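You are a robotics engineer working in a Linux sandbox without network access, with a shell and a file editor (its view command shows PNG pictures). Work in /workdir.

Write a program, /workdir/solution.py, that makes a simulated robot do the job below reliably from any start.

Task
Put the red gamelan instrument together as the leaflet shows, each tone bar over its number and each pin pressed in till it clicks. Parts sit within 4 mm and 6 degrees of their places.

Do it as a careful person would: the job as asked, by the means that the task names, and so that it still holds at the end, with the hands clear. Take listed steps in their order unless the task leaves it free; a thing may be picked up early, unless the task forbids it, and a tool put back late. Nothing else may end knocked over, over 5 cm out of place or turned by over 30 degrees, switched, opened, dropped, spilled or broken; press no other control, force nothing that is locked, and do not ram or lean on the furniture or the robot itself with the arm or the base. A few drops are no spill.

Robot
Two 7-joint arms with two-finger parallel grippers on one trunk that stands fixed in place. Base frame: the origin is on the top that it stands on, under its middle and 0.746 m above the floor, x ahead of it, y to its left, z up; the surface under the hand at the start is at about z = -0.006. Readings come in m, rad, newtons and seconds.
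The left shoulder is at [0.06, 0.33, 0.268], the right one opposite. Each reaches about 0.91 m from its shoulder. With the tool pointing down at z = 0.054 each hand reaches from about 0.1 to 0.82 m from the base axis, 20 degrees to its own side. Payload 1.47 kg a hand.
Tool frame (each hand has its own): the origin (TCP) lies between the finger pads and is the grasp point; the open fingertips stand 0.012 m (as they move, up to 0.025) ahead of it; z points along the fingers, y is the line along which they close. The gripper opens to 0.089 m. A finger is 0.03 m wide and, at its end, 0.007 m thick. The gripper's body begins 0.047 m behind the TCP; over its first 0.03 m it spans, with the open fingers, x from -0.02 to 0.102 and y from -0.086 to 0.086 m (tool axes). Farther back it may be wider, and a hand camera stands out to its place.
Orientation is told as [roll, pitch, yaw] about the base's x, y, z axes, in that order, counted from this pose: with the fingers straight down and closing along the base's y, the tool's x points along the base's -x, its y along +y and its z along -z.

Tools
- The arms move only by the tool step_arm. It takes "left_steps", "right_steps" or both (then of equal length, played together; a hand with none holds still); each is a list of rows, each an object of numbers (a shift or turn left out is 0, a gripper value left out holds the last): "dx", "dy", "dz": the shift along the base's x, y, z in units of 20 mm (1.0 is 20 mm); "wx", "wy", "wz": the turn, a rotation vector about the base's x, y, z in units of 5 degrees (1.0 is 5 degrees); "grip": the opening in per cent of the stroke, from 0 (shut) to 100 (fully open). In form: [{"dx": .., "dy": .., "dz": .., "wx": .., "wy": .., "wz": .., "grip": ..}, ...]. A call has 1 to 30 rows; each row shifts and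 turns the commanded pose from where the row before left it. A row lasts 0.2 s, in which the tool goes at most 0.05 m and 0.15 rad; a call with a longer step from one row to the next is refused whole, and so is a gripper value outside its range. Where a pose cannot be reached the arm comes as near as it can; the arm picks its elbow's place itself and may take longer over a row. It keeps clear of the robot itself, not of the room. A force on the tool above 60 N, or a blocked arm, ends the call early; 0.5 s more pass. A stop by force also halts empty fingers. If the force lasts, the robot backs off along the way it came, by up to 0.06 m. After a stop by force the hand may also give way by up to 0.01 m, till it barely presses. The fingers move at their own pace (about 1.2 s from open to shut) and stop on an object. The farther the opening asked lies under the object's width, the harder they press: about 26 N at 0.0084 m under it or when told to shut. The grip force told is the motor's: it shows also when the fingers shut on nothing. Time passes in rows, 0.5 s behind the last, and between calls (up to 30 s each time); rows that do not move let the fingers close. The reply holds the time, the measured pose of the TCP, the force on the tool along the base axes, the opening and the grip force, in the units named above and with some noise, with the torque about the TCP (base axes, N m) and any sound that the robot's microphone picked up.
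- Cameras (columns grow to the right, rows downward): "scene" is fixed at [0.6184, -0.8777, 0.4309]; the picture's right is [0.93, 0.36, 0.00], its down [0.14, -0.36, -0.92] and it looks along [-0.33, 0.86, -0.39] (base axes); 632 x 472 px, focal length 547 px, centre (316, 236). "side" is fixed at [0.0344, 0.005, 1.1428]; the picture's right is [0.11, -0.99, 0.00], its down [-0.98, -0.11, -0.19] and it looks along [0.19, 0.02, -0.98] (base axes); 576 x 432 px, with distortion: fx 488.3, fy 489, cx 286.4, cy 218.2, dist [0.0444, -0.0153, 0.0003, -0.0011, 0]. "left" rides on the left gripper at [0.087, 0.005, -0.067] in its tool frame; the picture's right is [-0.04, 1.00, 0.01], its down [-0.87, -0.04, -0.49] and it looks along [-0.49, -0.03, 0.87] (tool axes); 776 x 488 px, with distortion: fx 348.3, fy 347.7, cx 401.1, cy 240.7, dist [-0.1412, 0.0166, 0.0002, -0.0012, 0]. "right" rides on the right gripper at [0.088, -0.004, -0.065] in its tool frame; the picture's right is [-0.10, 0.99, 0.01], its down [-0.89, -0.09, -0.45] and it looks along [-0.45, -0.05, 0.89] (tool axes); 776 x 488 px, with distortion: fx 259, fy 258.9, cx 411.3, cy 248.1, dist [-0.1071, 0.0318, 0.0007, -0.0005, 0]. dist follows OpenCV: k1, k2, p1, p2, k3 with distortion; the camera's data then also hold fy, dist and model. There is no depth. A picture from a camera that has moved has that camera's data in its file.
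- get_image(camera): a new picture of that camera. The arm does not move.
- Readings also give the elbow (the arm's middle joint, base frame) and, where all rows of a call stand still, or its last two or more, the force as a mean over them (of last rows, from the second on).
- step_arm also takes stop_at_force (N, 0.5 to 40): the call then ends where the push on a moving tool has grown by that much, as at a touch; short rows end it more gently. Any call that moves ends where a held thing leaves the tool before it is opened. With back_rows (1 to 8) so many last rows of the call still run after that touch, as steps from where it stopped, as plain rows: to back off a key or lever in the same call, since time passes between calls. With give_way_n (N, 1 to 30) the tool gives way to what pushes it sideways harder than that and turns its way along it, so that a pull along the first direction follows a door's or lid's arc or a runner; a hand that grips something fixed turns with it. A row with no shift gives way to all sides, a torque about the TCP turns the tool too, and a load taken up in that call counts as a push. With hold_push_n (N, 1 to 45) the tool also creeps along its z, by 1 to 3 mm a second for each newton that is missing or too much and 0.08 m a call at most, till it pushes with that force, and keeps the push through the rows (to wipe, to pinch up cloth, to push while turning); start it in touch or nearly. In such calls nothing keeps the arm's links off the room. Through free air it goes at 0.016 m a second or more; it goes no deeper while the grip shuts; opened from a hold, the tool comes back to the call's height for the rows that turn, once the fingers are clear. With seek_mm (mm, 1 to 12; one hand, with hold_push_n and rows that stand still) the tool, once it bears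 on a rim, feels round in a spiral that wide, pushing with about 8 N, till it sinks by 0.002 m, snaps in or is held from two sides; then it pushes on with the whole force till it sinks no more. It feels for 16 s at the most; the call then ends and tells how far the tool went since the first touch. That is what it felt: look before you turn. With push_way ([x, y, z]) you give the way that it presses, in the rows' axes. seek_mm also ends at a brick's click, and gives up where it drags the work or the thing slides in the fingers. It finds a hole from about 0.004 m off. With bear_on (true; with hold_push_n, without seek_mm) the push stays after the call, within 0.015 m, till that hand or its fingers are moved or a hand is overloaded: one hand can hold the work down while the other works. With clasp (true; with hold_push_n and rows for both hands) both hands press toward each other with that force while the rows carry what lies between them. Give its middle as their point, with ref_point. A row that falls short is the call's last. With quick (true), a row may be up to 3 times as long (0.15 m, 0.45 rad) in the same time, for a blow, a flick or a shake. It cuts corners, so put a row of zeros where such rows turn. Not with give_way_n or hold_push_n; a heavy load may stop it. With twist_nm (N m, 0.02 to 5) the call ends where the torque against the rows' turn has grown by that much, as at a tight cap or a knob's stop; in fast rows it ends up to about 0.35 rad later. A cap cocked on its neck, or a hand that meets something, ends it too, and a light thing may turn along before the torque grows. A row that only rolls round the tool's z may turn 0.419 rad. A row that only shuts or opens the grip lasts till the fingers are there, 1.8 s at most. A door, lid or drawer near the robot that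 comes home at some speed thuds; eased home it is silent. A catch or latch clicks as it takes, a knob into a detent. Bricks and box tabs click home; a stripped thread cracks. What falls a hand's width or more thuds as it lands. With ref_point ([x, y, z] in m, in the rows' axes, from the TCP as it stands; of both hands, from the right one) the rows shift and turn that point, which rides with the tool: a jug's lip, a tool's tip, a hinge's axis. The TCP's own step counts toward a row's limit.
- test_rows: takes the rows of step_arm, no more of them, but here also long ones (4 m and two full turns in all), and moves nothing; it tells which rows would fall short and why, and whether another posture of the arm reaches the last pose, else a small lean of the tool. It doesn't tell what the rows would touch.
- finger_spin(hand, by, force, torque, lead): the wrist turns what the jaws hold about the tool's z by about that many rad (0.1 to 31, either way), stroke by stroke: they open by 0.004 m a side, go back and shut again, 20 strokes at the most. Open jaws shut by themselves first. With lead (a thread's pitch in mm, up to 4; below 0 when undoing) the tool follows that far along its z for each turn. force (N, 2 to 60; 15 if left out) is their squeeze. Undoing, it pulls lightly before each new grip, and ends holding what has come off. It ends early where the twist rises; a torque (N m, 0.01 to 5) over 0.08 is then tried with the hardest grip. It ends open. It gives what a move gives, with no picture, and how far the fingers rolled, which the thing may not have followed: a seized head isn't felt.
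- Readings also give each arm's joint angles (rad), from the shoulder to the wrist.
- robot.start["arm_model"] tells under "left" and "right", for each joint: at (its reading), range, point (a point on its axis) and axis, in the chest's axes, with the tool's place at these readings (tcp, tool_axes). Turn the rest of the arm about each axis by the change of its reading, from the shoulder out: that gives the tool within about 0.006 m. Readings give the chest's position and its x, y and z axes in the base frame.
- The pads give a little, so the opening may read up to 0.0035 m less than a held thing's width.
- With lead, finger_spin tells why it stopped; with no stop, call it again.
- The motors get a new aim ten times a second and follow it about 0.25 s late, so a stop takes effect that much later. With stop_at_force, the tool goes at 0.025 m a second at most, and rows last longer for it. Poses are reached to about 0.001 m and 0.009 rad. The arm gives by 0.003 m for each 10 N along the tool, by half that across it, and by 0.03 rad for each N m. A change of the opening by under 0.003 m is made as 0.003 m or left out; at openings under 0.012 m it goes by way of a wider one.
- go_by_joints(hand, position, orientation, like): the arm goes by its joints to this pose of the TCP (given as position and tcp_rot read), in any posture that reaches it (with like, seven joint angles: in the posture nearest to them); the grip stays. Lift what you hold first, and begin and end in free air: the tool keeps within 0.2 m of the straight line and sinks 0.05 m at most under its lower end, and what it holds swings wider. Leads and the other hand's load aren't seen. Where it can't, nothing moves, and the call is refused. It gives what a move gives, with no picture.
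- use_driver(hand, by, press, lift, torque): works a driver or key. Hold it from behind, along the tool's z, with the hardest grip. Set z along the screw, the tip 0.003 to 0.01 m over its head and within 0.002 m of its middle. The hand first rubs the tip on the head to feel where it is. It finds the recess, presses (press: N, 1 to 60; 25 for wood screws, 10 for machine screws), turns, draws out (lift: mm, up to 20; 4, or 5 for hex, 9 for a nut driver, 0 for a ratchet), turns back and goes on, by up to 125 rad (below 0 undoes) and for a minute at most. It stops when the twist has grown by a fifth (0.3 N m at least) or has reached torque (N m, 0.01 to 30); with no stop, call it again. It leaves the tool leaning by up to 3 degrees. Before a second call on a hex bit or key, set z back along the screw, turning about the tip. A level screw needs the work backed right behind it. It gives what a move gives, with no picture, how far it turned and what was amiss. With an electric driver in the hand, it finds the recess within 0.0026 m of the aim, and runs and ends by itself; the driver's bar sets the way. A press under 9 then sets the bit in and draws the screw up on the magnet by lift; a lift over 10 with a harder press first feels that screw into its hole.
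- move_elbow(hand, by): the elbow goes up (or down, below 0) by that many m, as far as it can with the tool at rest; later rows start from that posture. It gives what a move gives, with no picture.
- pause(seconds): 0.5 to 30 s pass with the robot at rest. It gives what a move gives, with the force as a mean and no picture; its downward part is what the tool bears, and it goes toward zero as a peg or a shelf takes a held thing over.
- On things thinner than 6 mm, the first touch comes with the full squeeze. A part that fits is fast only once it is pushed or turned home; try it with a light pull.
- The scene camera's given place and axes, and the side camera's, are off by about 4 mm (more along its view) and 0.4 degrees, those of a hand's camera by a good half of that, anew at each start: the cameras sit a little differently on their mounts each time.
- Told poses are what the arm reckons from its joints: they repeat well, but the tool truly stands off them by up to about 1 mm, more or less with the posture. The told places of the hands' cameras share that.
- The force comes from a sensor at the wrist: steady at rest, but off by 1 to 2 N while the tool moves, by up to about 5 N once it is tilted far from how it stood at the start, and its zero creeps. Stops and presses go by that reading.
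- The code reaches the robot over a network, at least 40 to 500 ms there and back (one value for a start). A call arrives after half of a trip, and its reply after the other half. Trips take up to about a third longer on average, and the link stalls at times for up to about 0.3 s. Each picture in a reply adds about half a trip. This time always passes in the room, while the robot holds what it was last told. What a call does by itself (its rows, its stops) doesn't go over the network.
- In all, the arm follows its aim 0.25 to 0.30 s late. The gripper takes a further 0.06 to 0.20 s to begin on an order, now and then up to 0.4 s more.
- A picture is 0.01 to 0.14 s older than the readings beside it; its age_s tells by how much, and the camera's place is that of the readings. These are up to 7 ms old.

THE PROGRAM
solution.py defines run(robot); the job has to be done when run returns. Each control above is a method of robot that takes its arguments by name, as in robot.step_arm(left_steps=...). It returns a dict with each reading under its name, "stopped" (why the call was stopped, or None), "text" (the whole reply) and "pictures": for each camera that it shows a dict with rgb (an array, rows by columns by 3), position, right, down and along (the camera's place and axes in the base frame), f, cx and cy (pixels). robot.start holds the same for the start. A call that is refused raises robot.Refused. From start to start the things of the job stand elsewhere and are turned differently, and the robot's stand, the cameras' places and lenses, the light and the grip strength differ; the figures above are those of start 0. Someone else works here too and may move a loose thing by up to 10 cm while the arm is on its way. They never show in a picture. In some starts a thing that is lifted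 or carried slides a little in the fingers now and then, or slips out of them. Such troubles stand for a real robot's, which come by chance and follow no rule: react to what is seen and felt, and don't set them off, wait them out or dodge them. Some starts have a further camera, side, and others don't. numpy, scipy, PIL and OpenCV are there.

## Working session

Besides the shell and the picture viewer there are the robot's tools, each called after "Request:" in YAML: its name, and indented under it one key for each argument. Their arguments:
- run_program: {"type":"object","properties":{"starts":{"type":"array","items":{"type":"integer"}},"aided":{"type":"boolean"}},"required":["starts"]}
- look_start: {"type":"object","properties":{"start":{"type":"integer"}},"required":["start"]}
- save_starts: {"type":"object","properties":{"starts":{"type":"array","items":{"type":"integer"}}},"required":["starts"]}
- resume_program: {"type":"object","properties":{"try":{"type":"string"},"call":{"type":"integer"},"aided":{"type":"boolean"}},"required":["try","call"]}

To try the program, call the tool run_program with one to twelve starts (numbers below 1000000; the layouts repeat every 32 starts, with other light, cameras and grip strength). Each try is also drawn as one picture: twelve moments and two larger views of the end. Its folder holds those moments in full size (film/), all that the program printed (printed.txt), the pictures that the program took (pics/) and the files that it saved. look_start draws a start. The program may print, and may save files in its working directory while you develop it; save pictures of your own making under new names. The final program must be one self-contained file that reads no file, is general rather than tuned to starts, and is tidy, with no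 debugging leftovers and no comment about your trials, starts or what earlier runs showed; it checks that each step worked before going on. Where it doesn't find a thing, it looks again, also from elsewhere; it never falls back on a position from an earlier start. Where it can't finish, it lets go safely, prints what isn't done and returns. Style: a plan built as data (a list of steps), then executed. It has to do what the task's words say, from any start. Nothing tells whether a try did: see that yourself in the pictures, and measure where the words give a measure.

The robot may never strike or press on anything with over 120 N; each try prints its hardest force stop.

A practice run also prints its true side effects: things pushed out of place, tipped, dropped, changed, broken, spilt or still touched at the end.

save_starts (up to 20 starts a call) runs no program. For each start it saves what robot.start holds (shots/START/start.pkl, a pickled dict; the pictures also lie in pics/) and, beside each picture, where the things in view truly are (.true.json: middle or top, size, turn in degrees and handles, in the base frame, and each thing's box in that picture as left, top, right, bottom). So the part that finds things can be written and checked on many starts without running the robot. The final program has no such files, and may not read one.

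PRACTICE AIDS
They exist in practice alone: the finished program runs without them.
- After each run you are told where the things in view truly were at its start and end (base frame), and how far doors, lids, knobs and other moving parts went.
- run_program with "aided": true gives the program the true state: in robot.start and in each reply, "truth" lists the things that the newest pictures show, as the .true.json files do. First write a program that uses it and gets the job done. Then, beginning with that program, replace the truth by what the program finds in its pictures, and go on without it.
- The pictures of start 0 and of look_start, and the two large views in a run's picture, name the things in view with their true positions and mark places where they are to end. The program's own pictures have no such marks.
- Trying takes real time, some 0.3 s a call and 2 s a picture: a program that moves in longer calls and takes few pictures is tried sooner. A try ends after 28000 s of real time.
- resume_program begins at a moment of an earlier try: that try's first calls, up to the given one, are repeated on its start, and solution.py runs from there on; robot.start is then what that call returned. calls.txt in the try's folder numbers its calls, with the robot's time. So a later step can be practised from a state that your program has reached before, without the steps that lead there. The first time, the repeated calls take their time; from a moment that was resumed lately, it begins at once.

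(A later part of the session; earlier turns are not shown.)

```bash
cd /workdir && cat src/40_kinds.py src/70_stock.py
```

```text
# --------------------------------------------------------------------------
# The kinds of parts: how they look, lie and are held. Each has its length along y.
# --------------------------------------------------------------------------

UPRIGHT, HALF_TURN = turn(EX, np.pi / 2), pose(turn(EZ, np.pi))
FIT, PASS, SHIFT = range(3)
GRASP = np.dtype([("use", int), ("tool", float, (4, 4)), ("width", float), ("cost", float)])
BLACK = Paint((-0.5, -1.2, -1.1), (0, -0.33, -0.12), (1.25, 0.15, 0.25))
STEEL = Paint((1.5, -0.5, 1.5), (1.25, -0.28, -0.1), (FAR, 0.12, 0.22))
GOLD = Paint((1.2, 1.8, -1.0), (1.25, -0.15, 0.2), (FAR, 0.48, FAR))
HOLE = Paint((-1.0, -1.0, 0.5))
JADE = Paint((-1.8, 6.0, -4.2), (0, -FAR, 0.22), (FAR, -0.3, FAR))
CURL = Paint((3.0, 0, 0), (1.25, -0.45, 0.25), (FAR, 0.15, FAR))
WOOD = Paint((2.0, 0, -1.2), (1.15, -0.05, 0.33), (FAR, 0.4, FAR))
BROWN = Paint((3.0, -3.8, 0), (1.05, 0.27, 0.2), (1.65, 0.75, FAR))


def spun_points(profile, step):
    """Points on the body that the half profile (radius, y) sweeps about y."""
    rim = np.unique(outline(profile, step, closed=False).reshape(-1, 3), axis=0)
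    return carry(pose(turn(EY, around(8))), rim).reshape(-1, 3)


def drawn_points(segments, half, layers):
    """Points on the body that is the outline drawn out along z."""
    rim = segments[:, 0]
    face = np.concatenate([rim, rim.mean(0) + 0.66 * (rim - rim.mean(0)), rim.mean(0) + 0.33 * (rim - rim.mean(0))])
    return np.concatenate([face + z * EZ for z in np.linspace(-half, half, layers)])


def both_sides(profile, step, paint, depth, bulge):
    """The two pieces of a round shape that a half profile gives; seen aslant, its ends bulge."""
    right = outline(profile, step, closed=False)
    return [(side, paint, depth, bulge * np.sqrt(np.max(side[..., 0] ** 2) - side[..., 0] ** 2), True)
            for side in (right, right[::-1, ::-1] * [-1, 1, 1])]


def spots(view, paint, size, z, wanted):
    """Where, at height z, the picture shows spots of that paint and size; the clearest first."""
    sigma = max(0.35 * size * view.focal[0] / (view.eye[2] - z), 1.0)
    value = view.log @ paint.tint.astype(np.float32)
    response = cv2.GaussianBlur(value, (0, 0), 0.6 * sigma) - cv2.GaussianBlur(value, (0, 0), 1.6 * sigma)
    response = cv2.GaussianBlur(np.clip(response, 0, 0.8) * paint.suits(view.log), (0, 0), 0.6 * sigma)
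    peaks = (response == ndimage.maximum_filter(response, int(2 * sigma + 4))) & (response > 0.06)
    points = view.at_height(np.argwhere(peaks)[:, ::-1], z)
    keep = wanted(points) & view.sees(points)
    return top_few(points[keep], response[peaks][keep], 40)


class Part:
    """A part as it was last seen."""

    def __init__(self, kind, frame, score=1.0, views=()):
        self.kind, self.frame, self.score, self.views = kind, frame, score, views

    @property
    def points(self):
        return carry(self.frame, self.kind.points)

    @property
    def corners(self):
        return carry(self.frame, box(*zip(self.kind.points.min(0), self.kind.points.max(0))))

    @property
    def centre(self):
        return carry(self.frame, self.kind.shape.centre)


def clearest(parts):
    return max(parts, key=lambda part: part.score)


class Kind:
    """What all kinds share: a clue leads to poses, which are tried against several views.

    A clue is (paint, size, poses about the spot); heights are those that a spot may have.
    A grasp is of use to FIT the part, to PASS it to the other hand, or just to SHIFT it.
    """
    view_count, heart, spins, shift_cost = 4, np.zeros(3), pose()[None], 12

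    def __init__(self, scale):
        self.scale, self.family = scale, [self]

    def pinches(self, use, y, depth, x=(0,), roll=(0,), yaw=(0,), tilt=(0,), slide=(0,), toll=0):
        """Grasps that come from +z and close along x, but for these mm and degrees; first values are best."""
        lists = y, depth, x, roll, yaw, tilt, slide
        y, depth, x, roll, yaw, tilt, slide = values = np.array(combos(*lists), float)
        cost = toll + np.array([0.03, 0.25, 0.03, 0, 0.003, 0.005, 0.06]) @ np.abs(values - values[:, :1])
        rot = turn(EY, roll * DEGREE) @ turn(EZ, yaw * DEGREE) @ turn(EX, tilt * DEGREE) @ axes(-EZ, EY)
        tips = pose(rot, np.c_[x, y, 0 * x] * MM * self.scale) @ pose(at=np.c_[slide, 0 * x, depth] * MM * self.scale)
        tips = np.concatenate([tips, tips @ HALF_TURN])
        local = carry(inv(tips), self.points)
        between_pads = (np.abs(local[..., 0]) < FINGER_HALF + 0.0015) & (local[..., 2] < 0.002)
        low, high = local[..., 1].min(1, where=between_pads, initial=FAR), local[..., 1].max(1, where=between_pads, initial=-FAR)
        grasps = np.zeros(len(tips), GRASP)
        grasps["use"], grasps["cost"], grasps["width"] = use, np.tile(cost, 2), np.clip(high - low, 0, STROKE)
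        grasps["tool"] = tips @ pose(at=np.c_[0 * low, (low + high) / 2, -tip_reach(grasps["width"])])
        return grasps[(high > low) & (high - low < STROKE - 0.01)]

    def guesses(self, views, table_z, wanted):
        """For each spot, the poses that suit its own picture best, at each height that it may have."""
        heights = table_z + self.scale * np.array(self.heights)
        for view, (paint, size, rests) in itertools.product(views, self.clues):
            for spot in spots(view, paint, size, heights[0], wanted):
                frames = shifted(rests, spot)
                scores = self.rough.match([view], frames, self.slack)
                if scores.max() > 0.6 * self.enough:
                    ways = (heights - heights[0])[:, None] * (view.eye - spot) / (view.eye - spot)[2]
                    yield shifted(top_few(frames, scores, 4)[:, None], ways).reshape(-1, 4, 4)

    def find(self, views, table_z, wanted, tries, others=(), again=()):
        """The parts in the wanted region, besides those others; some may have been found again already."""
        leads, found, kept = [], [*others, *again], list(others)
        for frames in self.guesses(views, table_z, wanted):
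            near = best_views(views, carry(frames[0], self.shape.middles), self.view_count)
            above = carry(frames, self.shape.middles)[..., 2].min(1) > table_z - 0.005
            scores = self.rough.match(near, frames, self.slack) * above
            leads.append((scores.max(), top_few(frames, scores, 3), near))
        for _, frames, near in sorted(leads, key=lambda lead: -lead[0]):
            rivals = [part.score for part in found if near and self.same(frames[0], part.frame, near)]
            if near and len(found) < tries + len(others) + len(again) and len(rivals) < 2 and max(rivals, default=0) < 0.65:
                found.append(self.polish(near, frames))
        found = [part.kind.settle(part, table_z) for part in found[len(others):] if part.score > self.enough]
        for part in sorted(found, key=lambda part: -part.score):
            rests = -0.005 < part.points[:, 2].min() - table_z < 0.09
            if rests and not any(self.same(part.frame, other.frame, part.views) for other in kept):
                kept.append(part)
        return kept[len(others):]

    def settle(self, part, table_z):
        """The part laid level and, if it is about that low, on the table, provided that its pictures agree."""
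        upward = np.abs(part.frame[2, :3]) == np.abs(part.frame[2, :3]).max()
        up = part.frame[:3, :3] @ (upward * np.sign(part.frame[2, :3]))
        frame = pose(turn(unit(np.cross(up, EZ)), np.arccos(min(up[2], 1))), part.centre) @ shifted(part.frame, -part.centre)
        gap = carry(frame, self.points)[:, 2].min() - table_z
        lies = abs(gap) < 0.007
        spread = np.r_[np.where(upward & lies, 1e-5, 0.003), np.where(upward, 0.1, 1e-5)]
        frame, _ = self.shape.fit(part.views, shifted(frame, -gap * lies * EZ), spread)
        score = self.shape.match(part.views, frame, 0.002)
        return Part(self, frame, max(score, part.score), part.views) if score > part.score - (0.1 if lies else 0.02) else part

    def polish(self, views, frames):
        frames, scores = self.shape.climb(views, frames, np.geomspace(1.2 * self.slack, 0.002, 7))
        frame, _ = self.shape.fit(views, frames[scores.argmax()], [0.003] * 3 + [0.1] * 3, (3, 2, 2))
        if self.shape.is_round:
            frame = pose(axes(frame[:3, 1], EZ + 1e-6)[:, [1, 2, 0]], frame[:3, 3])
        return Part(self, frame, self.shape.match(views, frame, 0.002), views)

    def same(self, a, b, views):
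        """Whether the two poses cover each other in so many views that they are one thing."""
        a, b = carry(a, self.heart), carry(b, self.heart)
        return np.mean([norm(np.cross(a - b, unit(a - view.eye))) < self.apart for view in views]) > 0.4


class Bar(Kind):
    """The frame lies in the middle; the number reads with +y as its top."""
    heights = (0.025, 0.004, 0.045, 0.063)
    slack, enough, apart = 0.004, 0.35, 0.025
    NUMBERS = [[(-5, 7), (1, 11), (1, -10), (-5, -10), (7, -10)],
               [(-6, 7), (-2, 10.5), (3, 10), (6, 6), (4, 1), (-4, -6), (-6, -10), (7, -10)],
               [(-6, 7), (-1, 10.5), (5, 8), (5, 3), (-1, 0.5), (6, -3), (6, -7), (0, -10), (-6, -7)],
               [(8, -5), (-8, -5), (3, 11), (3.5, -11)],
               [(6, 10.5), (-4, 10.5), (-5, 1), (1, 3), (6, 0), (6, -6), (0, -10), (-6, -7)],
               [(5, 8), (0, 10.5), (-5, 6), (-6, -3), (-2, -10), (4, -9), (6, -4), (3, 2), (-5, 0)],
               [(-7, 10.5), (6, 10.5), (0, -1), (-2, -11)]]

    def __init__(self, scale, index, family):
        self.name, self.scale, self.family = f"tone bar {index + 1}", scale, family
        self.hole_y, half = scale * BAR_HOLE_Y[index], BAR_HOLE_Y[index] + 0.026
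        side, end = (outline(line, 0.013, closed=False) for line in ([(0.019, -half), (0.019, half)], [(-0.019, -half), (0.019, -half)]))
        pieces = [(side, GOLD, 0.008, 0.004, True), (end, GOLD, 0.008, 0.004, True),
                  (circle(0.004, 6) - BAR_HOLE_Y[index] * EY, HOLE, 0.004, 0.004, False)]
        pieces += [(segments * [-1, -1, 1], *rest) for segments, *rest in pieces]
        self.shape, self.rough = Shape(pieces, scale), Shape(pieces[:4], scale)
        self.points = scale * drawn_points(rectangle(0.019, half, 0.004), 0.004, 2)
        self.clues = [(HOLE, 0.008, pose(turn(EZ, around(72))) @ pose(at=self.hole_y * EY))]
        self.number = scale * (outline(np.array(self.NUMBERS[index]) * MM, MM, closed=False).mean(1) + 0.004 * EZ)
        self.grasps = np.concatenate(
            [self.pinches(FIT, y=(0, -11, 11), depth=(3, 1.5)), self.pinches(SHIFT, y=(0, -22, 22, -40, 40), depth=(3, 1.5))]
            + [self.pinches(use, y=(0, -11, 11), depth=(depth, depth - 2), tilt=[side * tilt], toll=3)
               for use in (FIT, SHIFT) for side in (1, -1) for tilt, depth in ((15, 0.5), (28, -3), (40, -7))])

    def polish(self, views, frames):
        """Tells the bars apart by their length, counted from the hole that gave the clue."""
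        frame = top_few(*self.rough.climb(views, frames, [self.slack] * 3), 1)[0]
        trials = [(bar, frame @ pose(at=(bar.hole_y - self.hole_y) * EY)) for bar in self.family]
        trials.sort(key=lambda trial: -trial[0].shape.match(views, trial[1], self.slack))
        part = clearest([Kind.polish(bar, views, frame[None]) for bar, frame in trials[:3]])
        part.frame = max((part.frame, part.frame @ HALF_TURN), key=lambda f: part.kind.ink(views, f))
        return part

    def ink(self, views, frame):
        """How much ink lies along the strokes of the number."""
        strokes = carry(frame, self.number)
        return -sum(view.colour(strokes)[:, :2].mean() for view in views if view.sees(frame[:3, 3]))


class Pin(Kind):
    """The frame lies in the middle of the head; the shaft points along -y."""
    name = "pin"
    heights = (0.0075, 0.016, 0.026, 0.036, 0.046, 0.075)
    slack, enough, apart = 0.003, 0.35, 0.009
    spins, shift_cost = pose(turn(EY, around(24))), 4
    HEAD = np.array([(2.5, -8), (7.5, -8), (7.5, 4), (4.5, 8), (0, 8)]) * MM
    SHAFT = np.array([(0.6, -42), (2.5, -37), (2.5, -8)]) * MM

    def __init__(self, scale):
        super().__init__(scale)
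        self.shape = self.rough = Shape(both_sides(self.HEAD[:3], 0.004, BLACK, 0.005, 1) + both_sides(self.HEAD[2:], 0.006, BLACK, 0.005, 0.85)
                           + both_sides(self.SHAFT, 0.006, STEEL, 0.0025, 0), scale, True, 0.3, STEEL)
        self.points = scale * spun_points(np.concatenate([self.SHAFT, self.HEAD[1:]]), 0.003)
        lying = pose(turn(EZ, around(48)))
        leaning = pose(np.concatenate([turn(EZ, around(16)) @ turn(EX, 0.6), turn(EZ, around(12)) @ turn(EX, 1.1), [UPRIGHT]]))
        self.clues = [(BLACK, 0.015, np.concatenate([lying, leaning])),
                      (STEEL, 0.005, np.concatenate([lying @ pose(at=y * EY) for y in np.arange(0.012, 0.04, 0.005)]))]
        self.grasps = np.concatenate([
            self.pinches(FIT, y=[0], depth=[5.5], roll=range(0, 180, 15), tilt=[-90]),
            self.pinches(PASS, y=(-28, -33, -39, -44), depth=(6.5, 4.5, 3), roll=(0, -10, 10, -20, 20, -30, 30), tilt=(0, -12, 12, 25)),
            self.pinches(SHIFT, y=(-10,), depth=(6, 4, 2, 0), roll=(0, -14, 14, -26, 26), yaw=(0, 90, 20, -20, 45, -45, 70, -70),
                         slide=(0, -5, 5, -10, 10, -14, 14)),
            self.pinches(SHIFT, y=(0, 8, 15), depth=(6, 4), roll=(0, -14, 14), tilt=(0, -20, -40, -60))])


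class Scroll(Kind):
    """The frame lies in the middle of the shoulder; the tenon points along -y, the head leans to -x."""
    name = "scroll"
    heights, view_count, heart = (0.035, 0.021, 0.05, 0.065), 6, np.array([-0.01, 0.034, 0])
    slack, enough, apart = 0.006, 0.33, 0.03
    BODY = np.array([(15.5, 0), (15.5, 19), (7, 34), (5.5, 40), (4.5, 56), (0, 63), (-9, 70.5), (-15, 71.5),
                     (-25, 69.5), (-30, 67), (-36, 56), (-38, 47), (-33, 28), (-20, 13), (-15.5, 0)]) * MM
    TENON = np.array([(-8.8, -1), (-8.8, -18), (-6.8, -22), (6.8, -22), (8.8, -18), (8.8, -1)]) * MM

    def __init__(self, scale):
        super().__init__(scale)
        angle = np.linspace(1, 11.35 ** 1.6, 18) ** (1 / 1.6)
        curl = (2.55 + angle[:, None] * 5 / np.pi) * heading(angle)[:, :2] + (-17.6, 50.6)
        line = outline(np.concatenate([curl, [(0, 5)]]) * MM, 0.009, closed=False)
        edge = 0.0009 * unit(np.cross(line[:, 1] - line[:, 0], EZ))[:, None]
        self.shape = self.rough = Shape([(outline(self.BODY, 0.009, closed=False), JADE, 0.008, 0.02, True),
                            (outline(self.TENON, 0.006), WOOD, 0.006, 0.0137, True),
                            (np.concatenate([line + edge, (line - edge)[:, ::-1]]), CURL, 0.0009, 0.02, False)], scale, False, 1, WOOD)
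        self.points = scale * np.concatenate([drawn_points(outline(self.BODY, 0.004), 0.02, 9),
                                              drawn_points(outline(self.TENON, 0.004), 0.0137, 6)])
        tips = np.concatenate([turn(EX, np.array([0, np.pi])), [UPRIGHT], turn(EY, np.array([1, -1]) * np.pi / 2)])
        rests = pose((turn(EZ, around(24))[:, None] @ tips).reshape(-1, 3, 3))
        self.clues = [(JADE, 0.05, rests @ pose(at=-self.heart))]
        self.grasps = np.concatenate([
            self.pinches(FIT, x=[-12], y=[55], depth=(12, 7), roll=[90], tilt=(-90, -70, -110)),
            self.pinches(PASS, y=(-20, -24), depth=(12, 7), roll=(0, 90, 180, 270)),
            self.pinches(SHIFT, x=[-15], y=(48, 56), depth=(8, 0), roll=(0, 180), yaw=range(-60, 61, 30), tilt=(0, -25, 25)),
            self.pinches(SHIFT, x=[-12], y=(38, 50), depth=(4, -4), roll=[90], tilt=range(-180, 180, 20))])

    def polish(self, views, frames):
        """A scroll may lean any way, and looks much alike when turned round: all turns are tried, twice."""
        turns = np.concatenate([self.clues[0][2], pose(Rotation.random(500, 0).as_matrix()) @ pose(at=-self.heart)])
        hits = [super().polish(views, frames)]
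        for _ in range(2):
            if 0.7 * self.enough < clearest(hits).score < 0.7:
                frames = shifted(turns, carry(clearest(hits).frame, self.heart))
                frames = top_few(frames, self.shape.match(views, frames, self.slack), 16)
                frames = top_few(*self.shape.climb(views, frames, [self.slack] * 4), 3)
                hits += [Kind.polish(self, views, frame[None]) for frame in frames]
        return clearest(hits)


class Mallet(Kind):
    """The frame lies in the middle; the head is at +y."""
    name = "mallet"
    heights = (0.022, 0.017, 0.028, 0.036)
    slack, enough, apart, spins = 0.005, 0.4, 0.05, pose(turn(EY, around(36)))
    HANDLE = np.array([(0, -90), (6.5, -89), (6.5, 65)]) * MM
    HEAD = np.array([(6.5, 65), (12, 65), (17.5, 73), (17.5, 82), (12, 90), (0, 90)]) * MM

    def __init__(self, scale):
        super().__init__(scale)
        self.shape = self.rough = Shape(both_sides(self.HANDLE, 0.014, BROWN, 0.005, 1)
                           + both_sides(self.HEAD, 0.007, WOOD, 0.008, 0.75), scale, True)
        self.points = scale * spun_points(np.concatenate([self.HANDLE, self.HEAD[1:]]), 0.004)
        self.clues = [(WOOD, 0.028, pose(turn(EZ, around(90))) @ pose(at=-0.0775 * scale * EY))]
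        self.grasps = np.concatenate([self.pinches(FIT, y=(14, 8, 2), depth=(7, 5), roll=(0, -10, 10, -20, 20)),
                                      self.pinches(SHIFT, y=(30, 44, 0, -25), depth=(6, 4), roll=(0, -20, 20), tilt=(0, -20, 20))])


# --------------------------------------------------------------------------
# Keeping track of the parts
# --------------------------------------------------------------------------

TILES = np.array([(-0.17, 0.14, 0), (-0.15, 0.42, 0), (0.17, 0.42, 0), (0.13, 0.14, 0)])
SIDE = {"left": np.array([1, 1, 1]), "right": np.array([1, -1, 1])}


class Stock:
    """Where the parts were last seen, and the looking that keeps this up to date."""

    def __init__(self, body, room):
        self.body, self.room = body, room
        self.loose, self.seated, self.overviews = [], [], []

    def measure_room(self):
        """Finds the furniture and the trough, and takes pictures of the whole table."""
        body, room, arms, views = self.body, self.room, self.body.arms.values(), []
        for hand in HANDS:
            views += body.sweep([hand], (0.31, 0.08, 0) * SIDE[hand] + self.jitter(0.02), [(0, 0.04, 0.5) * SIDE[hand]])
        room.find_trough(views)
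        views.append(body.look("scene"))
        room.find_furniture(views, arms)
        for hand in HANDS[::-1]:
            x, y, z = room.trough[:3, 3]
            q, _ = body.arms[hand].solve(pose(TOOL_DOWN, [(x, np.clip(0.05 * SIDE[hand][1], y - 0.12, y + 0.12), z + 0.15)]))
            for q[0, 6] in np.copysign(1.9, body.joints(hand)[6]) * np.array([1, 0, -1]):
                body.travel(hand, q)
                views.append(body.look(hand))
            views += self.scan(TILES * SIDE[hand])
        room.calibrate(views)
        room.find_furniture(views, arms)
        room.screens = [room.fixtures[0], room.leaflet]
        self.overviews = views[3:]
        for view in self.overviews:
            view.block(room.screens)

    def jitter(self, size):
        return self.body.random.uniform(-size, size, 3) * [1, 1, 0]

    def scan(self, tiles, height=0.38):
        """Pictures from above of these places, which are told from the trough's middle."""
        views = []
        for tile in tiles:
            with suppress(NoWay):
                views += self.body.sweep(HANDS, np.append(self.room.trough[:2, 3], self.room.table_z) + tile, [height * EZ])
        return views

    def take_stock(self, kind, views, tries, centre=np.zeros(3), radius=FAR):
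        """Brings what is known of this kind's family within the radius in line with the views."""
        def wanted(points):
            return (norm((points - centre)[..., :2]) < radius) & self.room.on_table(points)

        earlier = [part for part in self.loose if part.kind in kind.family and wanted(part.centre)]
        earlier = {part: near for part in earlier if (near := best_views(views, part.points, kind.view_count))}
        self.loose = [part for part in self.loose if part not in earlier]
        others = [Part(part.kind, part.frame) for part in self.loose + self.seated if part.kind in kind.family]
        again = [part.kind.polish(near, part.frame[None]) for part, near in earlier.items()]
        fresh = kind.family[len(kind.family) // 2].find(views, self.room.table_z, wanted, tries, others, again)
        self.loose += fresh
        return fresh

    def views_round(self, part):
        """Close pictures of the part from three sides; for a pin they go along the gaps between the things."""
        along, back = part.frame[:3, 1], self.room.trough[:3, 1]
        across = unit(np.cross(along, EZ) if abs(along[2]) < 0.7 else part.frame[:3, 2] * [1, 1, 0])
        across = self.room.trough[:3, 0] if isinstance(part.kind, Pin) else across
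        outward = back * np.sign(back @ (part.centre - self.room.trough[:3, 3]))
        offsets = -0.1 * across, 0.03 * outward, 0.1 * across
        return self.body.sweep(HANDS, part.centre, [offset + 0.265 * EZ + self.jitter(0.01) for offset in offsets])

    def seek(self, kind, reluctance):
        """Looks till parts of this kind show clearly: where they were, round there, then all over the table."""
        sure, phantoms = kind.enough + 0.2, [np.full(3, FAR)]
        for _ in range(40):
            leads = [part for part in self.loose
                     if part.kind is kind and (part.score > sure or norm((phantoms - part.centre)[:, :2]).min() > 0.04)]
            if not leads:
                if sure < kind.enough + 0.03:
                    break
                tiles = np.concatenate([TILES * SIDE[hand] for hand in HANDS])
                self.take_stock(kind, self.scan([tile + self.jitter(0.1) for tile in tiles for _ in range(2)], 0.3), 30)
                sure, phantoms = sure - 0.06, phantoms[:1]
                continue
            lead = min(leads, key=lambda part: reluctance(part) - 10 * min(part.score, sure))
            phantoms.append(lead.centre)
            with suppress(NoWay):
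                views = self.views_round(lead)
                clear = [part for part in self.take_stock(kind, views, 4, lead.centre, 0.07) if part.kind is kind and part.score > sure]
                if clear:
                    return clear, views
                if lead.score > sure:
                    self.take_stock(kind, views, 12, lead.centre, 0.2)
            if lead in self.loose:
                self.loose.remove(lead)
        raise Setback(f"no {kind.name} is in sight")

    def seen_near(self, kind, frame, views):
        """Where the views show a part that should have this pose, slid on the level; None if they don't."""
        frames, _ = kind.shape.climb(views, np.array([frame] * 3), np.geomspace(0.008, 0.002, 8), LEVEL)
        upward = np.abs(frame[2, :3]) > 0.7
        spread = np.r_[np.where(upward, 0.0003, 0.001), np.where(upward, 0.02, 0.003)]
        fits = [kind.shape.fit(views, start, spread, (6, 4, 3, 2)) for start in (frame, *frames)]
        seen, share = max(fits, key=lambda fit: fit[1] + 0.15 * (fit is fits[0]))
        return seen if share > 0.4 else None

    def sits(self, kind, seat, views):
        """Whether the views show the part in its seat."""
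        seat = self.room.drift(views) @ seat
        seen = self.seen_near(kind, seat, views)
        return seen is not None and norm(carry(seen, kind.points) - carry(seat, kind.points)).max() < 0.0045

    def seat(self, part):
        self.seated.append(part)
        self.room.screens[2:] = [Solid(np.concatenate([part.corners, part.corners + 0.003 * EZ])) for part in self.seated]

    def elbow_room(self, points):
        """How far the bare table top reaches round each of the points."""
        steps = np.arange(-0.9, 0.9, 0.005)
        cells = box(steps, steps, [self.room.table_z]).reshape(len(steps), len(steps), 3)
        bare = np.any([view.sees(cells) & (view.colour(cells) @ (GREEN - RED) > 0.15) for view in self.overviews], 0)
        bare = ndimage.binary_closing(bare) & self.room.on_table(cells, 0.03)
        for part in self.loose:
            bare[tuple(np.searchsorted(steps[:-1], part.points[:, :2].T - 0.0025))] = False
        return ndimage.map_coordinates(0.005 * ndimage.distance_transform_edt(bare), (points[..., :2].T + 0.9) / 0.005, order=1).T
```

```bash
cd /workdir && cat src/80_planner.py src/90_job.py
```

```text
# --------------------------------------------------------------------------
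# Choosing grasps and postures. Costs of NEVER or more rule an option out.
# --------------------------------------------------------------------------

NEVER, STANDOFF, LEAST_OPENING = 1000.0, 0.05, 0.0125
Way = namedtuple("Way", "cost hand grasp opening postures")
Goal = namedtuple("Goal", "cost tool postures")


def backed(tools, by):
    return tools @ pose(at=-by * EZ)


def lean(tools):
    return np.arccos(np.clip(-tools[..., 2, 2], -1, 1))


def eased(width, margin=0.004):
    """The opening that leaves a margin on each side of this width."""
    return np.clip(width + 2 * margin, LEAST_OPENING, STROKE)


def hands_gap(giver, giver_width, takers):
    """The gap between a hand that holds a part and each grasp that the other hand might take it with."""
    gaps = []
    for taker in takers:
        hands = (giver, eased(giver_width, 0.006)), (taker["tool"], eased(taker["width"], 0.006))
        gap = ball_gap(*(place_balls(tool, hand_balls(opening)[6:]) for tool, opening in hands))
        for (tool, opening), (other, other_opening) in itertools.permutations(hands):
            points = carry(inv(other) @ tool, hand_points(np.array([opening]))[0])
            gap = min(gap, *(Solid(corners).distance(points).min() for corners in hand_boxes(other_opening, 0)))
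        gaps.append(gap)
    return np.array(gaps)


class Planner:
    def __init__(self, body, room, stock):
        self.body, self.room, self.stock = body, room, stock
        self.misses = []

    def crowding(self, tools, openings, part=None, clutter=None):
        """The cost of how near the hand comes to the table and to all things but the part."""
        points = carry(tools, hand_points(openings))
        middle, far = tools[:, :3, 3].mean(0), np.full((1, 3), FAR)

        def distance_to(parts):
            cloud = np.concatenate([far] + [other.points for other in parts if other is not part])
            return np.minimum(KDTree(cloud).query(points, distance_upper_bound=0.02)[0].min(1) - MM, FAR)

        fixed = np.min([distance_to(self.stock.seated)]
                       + [solid.distance(points).min(1) for solid in self.room.fixtures if solid.distance(middle) < 0.14], 0)
        loose = distance_to(self.stock.loose)
        unsure = clutter.distance(points).min(1) if clutter else FAR
        floor = points[..., 2].min(1) - self.room.table_z
        return (NEVER * ((fixed < -MM) | (floor < 0.3 * MM)) + 4 * np.exp(-np.maximum(fixed, -MM) / 0.002)
                + 5 * np.exp(-loose / 0.0015) + 1.5 * np.exp(-np.maximum(unsure, -0.006) / 0.003))

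    def descents(self, hand, tools, standoffs, load=None):
        """Postures for coming down by way of the standoffs to the tool poses, and their costs."""
        postures, good = self.body.reach(hand, [self.body.hover(standoffs, load), standoffs, tools], low=True)
        return postures, NEVER * ~good + 0.1 * self.body.effort(hand, postures) + 1.5 * lean(tools)

    def landing(self, hand, kind, tool_in_part, width, seat):
        """The best way for a hand that holds a part like this to bring it down on the seat."""
        tools = seat @ kind.spins @ tool_in_part
        tools = tools[lean(tools) <= max(lean(tools).min(), 0.6)]
        postures, costs = self.descents(hand, tools, shifted(tools, STANDOFF * EZ), carry(inv(tool_in_part), kind.points))
        costs = costs + self.crowding(tools, np.full(len(tools), eased(width))) + np.abs(tools[:, :3, 0] @ self.room.trough[:3, 0])
        return Goal(costs.min(), tools[costs.argmin()], postures[costs.argmin()])

    def meeting(self, giver, kind, tool_in_part, width, seat):
        """The grasp with which the other hand takes the part over, and both hands' postures for that."""
        body, taker = self.body, OTHER[giver]
        grasps = kind.grasps[kind.grasps["use"] == FIT]
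        grasps = grasps[np.argsort(grasps["cost"] + np.abs(grasps["tool"][:, :3, 1] @ tool_in_part[:3, 1]))[:6]]
        grasps = grasps[hands_gap(tool_in_part, width, grasps) > MM]
        places = box((0.3, 0.38), (-0.1, 0, 0.1), self.room.table_z + np.array([0.185, 0.22, 0.28]))
        turns, options = pose(Rotation.random(4000, 0).as_matrix()), []
        for grasp in grasps[:2]:
            if self.landing(taker, kind, grasp["tool"], grasp["width"], seat).cost < NEVER:
                holds = {giver: tool_in_part, taker: grasp["tool"]}
                ease = sum((turns @ hold)[:, :3, 2] @ ((0.15, -0.6, -0.8) * SIDE[hand]) for hand, hold in holds.items())
                frames = shifted(top_few(turns, ease, 30)[:, None], places).reshape(-1, 4, 4)
                costs, postures = np.linspace(0, 0.5, len(frames)) + 10 * frames[:, 2, 3], {}
                for hand, hold in holds.items():
                    postures[hand], good = body.reach(hand, [backed(frames @ hold, STANDOFF), frames @ hold])
                    costs += NEVER * ~good + 0.3 * body.effort(hand, postures[hand])
                for hand in holds:
                    links, other = body.bulk(hand, postures[hand][:, 1])[:, :13], body.bulk(OTHER[hand], postures[OTHER[hand]][:, 1])
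                    costs += NEVER * (ball_gap(links, other) < 0.02)
                options.append((costs.min(), grasp, {hand: q[costs.argmin()] for hand, q in postures.items()}))
        cost, *best = min(options, key=lambda option: option[0], default=[NEVER])
        return best if cost < NEVER else None

    def pickups(self, part, use, clutter):
        """The ways to pick the part up for that use, the best first."""
        grasps = part.kind.grasps[part.kind.grasps["use"] == use]
        grasps = np.repeat(grasps[lean(part.frame @ grasps["tool"]) < 0.8], 2)
        if not len(grasps):
            return []
        tools, snug = part.frame @ grasps["tool"], np.arange(len(grasps)) % 2
        openings = eased(grasps["width"], np.where(snug, 0.003, 0.006))
        costs = grasps["cost"] + 0.4 * snug + self.crowding(tools, openings, part, clutter)
        for miss in self.misses:
            turned = np.minimum(angle_between(tools, miss), angle_between(tools, miss @ HALF_TURN))
            costs += 2.5 * np.exp(-(norm(tools[:, :3, 3] - miss[:3, 3]) / 0.015) ** 2 - (turned / 0.4) ** 2)
        best, ways = np.argsort(costs + 1.5 * lean(tools))[:150], []
        for hand in HANDS:
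            postures, extra = self.descents(hand, tools[best], backed(tools[best], STANDOFF))
            own = [Way(costs[k] + more, hand, grasps[k], openings[k], q) for k, more, q in zip(best, extra, postures)]
            ways += sorted(own, key=lambda way: way.cost)[:8]
        return sorted((way for way in ways if way.cost < NEVER), key=lambda way: way.cost)

    def choose(self, part, seat, clutter):
        """The best way to pick the part up so that it gets to the seat, or at least to a better place."""
        best = Way(NEVER, *[None] * 4)
        for use, trouble in ((FIT, 0), (PASS, 1), (SHIFT, part.kind.shift_cost)):
            for way in self.pickups(part, use, clutter) if trouble < best.cost else []:
                cost, hold = way.cost + trouble, (way.hand, part.kind, way.grasp["tool"], way.grasp["width"], seat)
                if use == FIT and cost < best.cost:
                    landing = self.landing(*hold).cost
                    cost += landing if landing >= NEVER else min(landing, 3)
                if cost < best.cost and (use != PASS or self.meeting(*hold)):
                    best = way._replace(cost=cost)
        return best

    def resting_place(self, hand, load, attitude):
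        """Where to set a load down, with the tool in that attitude: on the bare table, in reach of both hands."""
        tips = hand_points(np.array([0.018]))[0]
        lowest = carry(pose(attitude), np.concatenate([load.points, tips]))[:, 2].min()
        tools = level_poses(np.arange(0.1, 0.7, 0.02), np.arange(-0.7, 0.7, 0.025), self.room.table_z - lowest, range(0, 360, 20))
        tools = tools @ pose(attitude)
        footprint = np.concatenate([load.points[::len(load.points) // 30], box((-0.02, 0.02), (-0.035, 0, 0.035), [0.02])])
        room = self.stock.elbow_room(carry(tools, footprint)).min(1)
        spans = np.array([norm(tools[:, :2, 3] - arm.shoulder[:2]) for arm in self.body.arms.values()])
        costs = NEVER * (room < 0.008) + 0.06 / (room + MM) + 2 * spans.max(0) + 60 * np.maximum(np.abs(spans - 0.46) - 0.21, 0).sum(0)
        best = np.argsort(costs)[:400]
        postures, extra = self.descents(hand, tools[best], shifted(tools[best], STANDOFF * EZ), load.points)
        costs = costs[best] + extra
        return Goal(costs.min(), tools[best][costs.argmin()], postures[costs.argmin()])


# --------------------------------------------------------------------------
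# The job
# --------------------------------------------------------------------------

Step = namedtuple("Step", "task kind seat entry push pinned", defaults=[None])
TOUCH, ATTEMPTS = 6.0, 9
PECKS = np.array([(0, 0), (0, 0), (3, 0), (-3, 0), (0, 2.5), (0, -2.5), (6, 0), (-6, 0), (9, 0), (-9, 0)]) * MM


def build_plan(scale):
    """The leaflet's steps.

    A seat is told in the trough's frame. A part engages at entry above it, and is led in with the force
    push. A pin goes through the bar of the step pinned, and is then pressed till it clicks.
    """
    bars = []
    bars += [Bar(scale, index, bars) for index in range(7)]
    pin, scroll, mallet = Pin(scale), Scroll(scale), Mallet(scale)
    laying = [Step(f"lay {bar.name} over its number", bar, pose(at=(x, 0, 0.008)), 0.019, 4) for bar, x in zip(bars, BAR_X)]
    pinning = [Step(f"press in the pin of {step.kind.name}", pin, pose(UPRIGHT, (x, -y, 0.022)), 0.032, 4, step)
               for step, x, y in zip(laying, BAR_X, BAR_HOLE_Y)]
    return [*laying, *pinning,
            Step("fit the left scroll", scroll, pose(UPRIGHT, -MORTISE_X * EX), 0.022, 10),
            Step("fit the right scroll", scroll, HALF_TURN @ pose(UPRIGHT, -MORTISE_X * EX), 0.022, 10),
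            Step("lay the mallet in its cradles", mallet, pose(turn(EZ, -np.pi / 2), (-0.008, -0.108, -0.0205)), 0.014, 4)]


class Job:
    def __init__(self, robot):
        self.room = Room()
        self.body = Body(robot, self.room)
        self.stock = Stock(self.body, self.room)
        self.planner = Planner(self.body, self.room, self.stock)
        self.attitudes = dict.fromkeys(HANDS, TOOL_DOWN)

    def creep(self, hand, goal, force=TOUCH, speed=0.025):
        """Moves toward the goal till the hand feels that force; returns how far short it stays."""
        self.body.glide(hand, goal, speed, stop_at_force=force)
        return norm(self.body.tool(hand)[:3, 3] - goal[:3, 3])

    def measure_load(self, hand, views):
        """Finds how the load lies between the pads, along which it may have slid or turned."""
        load, tool = self.body.loads[hand], self.body.tool(hand)
        shape, pads = load.kind.shape, tool @ pose(at=0.018 * EZ)
        held = inv(pads) @ tool @ load.frame
        x, z, pitch = combos(np.arange(-12, 13, 2) * MM, np.arange(-6, 11, 2) * MM, np.arange(-32, 33, 4) * DEGREE)
        slips = pose(turn(EY, pitch), np.c_[x, 0 * x, z])
        scores = shape.match(views, pads @ slips @ held, 0.002)
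        best = np.argmax(scores - 0.3 * np.tanh(norm(np.c_[x, 2 * z, 0.03 * pitch]) / 0.005))
        if scores[best] > 0.5:
            held = slips[best] @ held
        twist, _ = fit_edges(views, lambda twist, view: shape.edges(pads @ nudge(twist) @ held, view.eye), shape.paint.tint,
                             (0.001, 0.0003, 0.0003, 0.002, 0.006, 0.003), (8, 5, 3))
        load.frame = inv(tool) @ pads @ nudge(twist) @ held
        load.score = shape.match(views, tool @ load.frame, 0.002)

    def take_hold(self, hand, part):
        """Notes the part as the hand's load; the pads have centred it and set it square."""
        kind, tool = part.kind, self.body.tool(hand)
        held, pads = inv(tool) @ part.frame, pose(at=0.018 * EZ)
        across = unit(held[1, :3] * [1, 0, 1]) if kind.shape.is_round else np.round(held[1, :3])
        across = held[:3, :3] @ across
        if across[1] > 0.97:
            held = pads @ nudge(np.r_[0, 0, 0, np.cross(across, EY)]) @ inv(pads) @ held
        points = carry(held, kind.points)
        y = points[(np.abs(points[:, 0]) < FINGER_HALF) & (points[:, 2] < tip_reach(self.body.opening(hand))), 1]
        self.body.loads[hand] = Part(kind, shifted(held, -(y.min() + y.max()) / 2 * EY) if len(y) else held)

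    def pick_up(self, part, way, clutter):
        body, hand, shape = self.body, way.hand, part.kind.shape
        self.planner.misses.append(part.frame @ way.grasp["tool"])
        body.travel(hand, way.postures)
        body.grip(hand, way.opening)
        if self.creep(hand, backed(part.frame @ way.grasp["tool"], STANDOFF)) > 0.005:
            raise Setback(f"the hand met something above the {part.kind.name}")
        view = body.look(hand)
        sight = np.linspace(part.points[::5], view.eye, 30)
        if np.mean(view.sees(sight[0]) & (clutter.distance(sight[2:]) > 0).all(0)) > 0.6:
            frame, share = shape.fit([view], part.frame, [0.0003] * 3 + [0.003] * 3, (6, 4, 3))
            if share < 0.35 and shape.match([view], np.array([frame, part.frame]), 0.003).max() < 0.3:
                raise Setback(f"the {part.kind.name} is no longer where it was")
        tool = part.frame @ way.grasp["tool"]
        if self.creep(hand, tool, 4) > 0.004 or body.grip(hand, 0) < EMPTY:
            self.creep(hand, backed(body.tool(hand), STANDOFF), 20)
            raise Setback(f"the fingers did not get hold of the {part.kind.name}")
        self.stock.loose.remove(part)
        self.take_hold(hand, part)
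        self.attitudes[hand] = tool[:3, :3]
        if self.creep(hand, shifted(body.tool(hand), 0.03 * EZ), 40) > 0.01:
            self.stock.loose.append(self.let_go(hand, -STANDOFF * tool[:3, 2]))
            raise Setback(f"the {part.kind.name} does not come free")
        body.rise(hand)
        self.planner.misses.pop()

    def let_go(self, hand, away):
        """Opens the fingers a little and draws them back by that shift; returns the part as it was left."""
        body = self.body
        load, tool, body.loads[hand] = body.loads[hand], body.tool(hand), None
        body.grip(hand, eased(body.opening(hand), 0.005))
        self.creep(hand, shifted(body.tool(hand), away), 20)
        return Part(load.kind, tool @ load.frame)

    def set_down(self, hand):
        goal = self.planner.resting_place(hand, self.body.loads[hand], self.attitudes[hand])
        if goal.cost >= NEVER:
            raise Setback("there is no free place on the table")
        self.body.travel(hand, goal.postures)
        self.creep(hand, goal.tool, 3)
        self.stock.loose.append(self.let_go(hand, 0.03 * EZ))

    def hand_over(self, giver, seat):
        body, taker, load = self.body, OTHER[giver], self.body.loads[giver]
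        meeting = self.planner.meeting(giver, load.kind, inv(load.frame), body.opening(giver), seat)
        if not meeting:
            raise Setback(f"the {load.kind.name} cannot be handed over as it is held")
        grasp, postures = meeting
        body.travel(giver, postures[giver][::-1])
        body.rise(taker)
        body.grip(taker, eased(grasp["width"], 0.006))
        body.follow(taker, body.route(taker, postures[taker][0], True))
        [body.look(hand) for hand in HANDS]
        frame = body.tool(giver) @ load.frame
        body.move(taker, backed(frame @ grasp["tool"], 0.03), 0.05)
        if self.creep(taker, frame @ grasp["tool"], 4) > 0.003 or abs(body.grip(taker, 0) - grasp["width"]) > 0.005:
            body.grip(taker, eased(grasp["width"], 0.006))
            self.creep(taker, backed(body.tool(taker), STANDOFF), 20)
            raise Setback(f"the {taker} hand did not get hold of the {load.kind.name}")
        self.take_hold(taker, Part(load.kind, frame))
        self.attitudes[taker] = TOOL_DOWN
        self.let_go(giver, -STANDOFF * body.tool(giver)[:3, 2])
        [body.look(hand) for hand in HANDS]
        return taker

    def fetch(self, kind, seat):
        """Gets a part of this kind into a hand, held ready for the seat; returns the hand."""
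        def reluctance(part):
            missed = sum(norm(miss[:3, 3] - part.centre) < 0.05 for miss in self.planner.misses)
            return 0.3 * missed - 0.3 * norm(part.centre - seat[:3, 3]) - (not part.views)

        for _ in range(4):
            parts, views = self.stock.seek(kind, reluctance)
            clutters = {part: Clutter(self.room, part, views, self.stock.overviews) for part in parts}
            ways = {part: self.planner.choose(part, seat, clutter) for part, clutter in clutters.items()}
            part, way = min(ways.items(), key=lambda option: option[1].cost)
            if way.cost >= NEVER:
                self.planner.misses.append(part.frame)
                raise Setback(f"the fingers cannot get at the {kind.name}")
            self.pick_up(part, way, clutters[part])
            if way.grasp["use"] != SHIFT:
                return way.hand if way.grasp["use"] == FIT else self.hand_over(way.hand, seat)
            self.set_down(way.hand)
        raise Setback(f"no {kind.name} could be fetched")

    def hole_offset(self, step, drift, views):
        """How far the hole of the bar that is to be pinned lies off its socket."""
        bar, seat = step.pinned.kind, drift @ self.room.place(step.pinned.seat)
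        seen = self.stock.seen_near(bar, seat, views)
        return np.zeros(3) if seen is None else carry(seen - seat, -bar.hole_y * EY) * [1, 1, 0]

    def insert(self, hand, step):
        """Lowers the load into its seat, feeling round if it is blocked; returns the seat as the hand sees it."""
        body, load = self.body, self.body.loads[hand]
        goal = self.planner.landing(hand, load.kind, inv(load.frame), body.opening(hand), self.room.place(step.seat))
        if goal.cost >= NEVER:
            raise Setback(f"the {load.kind.name} cannot be fitted as it is held")
        seat, entry = goal.tool @ load.frame, step.entry * self.room.scale * EZ
        body.travel(hand, goal.postures)
        for peck in PECKS:
            self.creep(hand, shifted(seat @ inv(load.frame), entry + 0.015 * EZ))
            views = [body.look(hand)]
            if isinstance(load.kind, Bar):
                self.measure_load(hand, views)
            drift = self.room.drift(views)
            tool = drift @ seat @ inv(load.frame) @ pose(at=(*peck, 0))
            stops = [entry + 0.005 * EZ, -0.002 * EZ]
            if step.pinned:
                aside = self.hole_offset(step, drift, views)
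                stops[:1] = stops[0] + aside, entry - 0.008 * EZ + aside, entry - 0.009 * EZ
            any(body.glide(hand, shifted(tool, stop), 0.012, stop_at_force=step.push) for stop in stops)
            short = body.tool(hand)[2, 3] - tool[2, 3]
            if short < (0.014 if step.pinned else 0.004):
                return drift @ seat
            body.move(hand, shifted(body.tool(hand), entry + (0.012 - min(short, entry[2])) * EZ), 0.04)
        raise Setback(f"the {load.kind.name} does not go in")

    def press(self, hand, seated):
        """Presses a pin home with the shut fingertips, in small steps that make up for the arm's giving way."""
        body = self.body
        home = pose(axes(-EZ, body.tool(hand)[:3, 0]), [*seated.frame[:2, 3], seated.points[:, 2].max() + tip_reach(0)])
        body.grip(hand, 0)
        self.creep(hand, shifted(home, 0.016 * EZ))
        self.creep(hand, shifted(home, -0.008 * EZ), 3, 0.008)
        pushed = np.zeros(6)
        for _ in range(20):
            miss, force = twist_between(body.tool(hand), home), body.force(hand)
            is_home = abs(miss[2]) < (0.004 if "snap" in body.heard else 0.0025) and force[2] > 8
            if is_home or force[2] > 50 or not -0.011 < miss[2] < 0.004:
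                break
            push = np.r_[0.9 * miss[:2] + 0.0003 * force[:2], -0.003, 0.9 * miss[3:]]
            pushed += push
            if body.step(hand, push, 0.008):
                pushed[:] = 0
        body.step(hand, np.r_[0.012 * EZ, 0, 0, 0] - pushed, 0.06)
        if not is_home:
            raise Setback("the pin did not click home")

    def carry_out(self, step):
        body, stock, seat = self.body, self.stock, self.room.place(step.seat)
        hand = self.fetch(step.kind, seat)
        body.heard = ""
        part = Part(step.kind, self.insert(hand, step))
        self.let_go(hand, -0.035 * body.tool(hand)[:3, 2])
        stock.loose.append(part)
        if step.pinned:
            self.press(hand, part)
        body.rise(hand)
        if not (step.pinned or stock.sits(step.kind, seat, [body.look(hand)]) or stock.sits(step.kind, seat, stock.views_round(part))):
            raise Setback(f"the {step.kind.name} does not sit in its place")
        stock.loose.remove(part)
        stock.seat(Part(step.kind, seat))

    def recover(self):
        """Empties the hands and lifts them clear."""
        body = self.body
        for hand, load in body.loads.items():
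            body.loads[hand] = None
            if load and body.grip(hand, 0) < EMPTY:
                frame = body.tool(hand) @ load.frame
                self.stock.loose.append(Part(load.kind, shifted(frame, (self.room.table_z + 0.02 - frame[2, 3]) * EZ)))
            elif load:
                body.loads[hand] = load
                self.set_down(hand)
            body.rise(hand)

    def persist(self, task, action, *arguments):
        """Tries the action till it works, starting each time with empty hands; tells whether it did."""
        for _ in range(ATTEMPTS):
            try:
                self.recover()
                action(*arguments)
                return True
            except Setback as setback:
                print(f"Trying to {task}: {setback}")
        return False


def run(robot):
    job = Job(robot)
    if not job.persist("measure the room", job.stock.measure_room):
        print("Not done: nothing is fitted.")
        return
    plan = build_plan(job.room.scale)
    for kind in dict.fromkeys(step.kind.family[0] for step in plan):
        job.stock.take_stock(kind, job.stock.overviews, 3 + 3 * sum(step.kind in kind.family for step in plan))
    work(job, plan)


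def work(job, plan):
    for step in plan[len(job.stock.seated):]:
        if not job.persist(step.task, job.carry_out, step):
            print("Not done:", "; ".join(step.task for step in plan[len(job.stock.seated):]))
            break
    job.persist("let go", job.recover)
```

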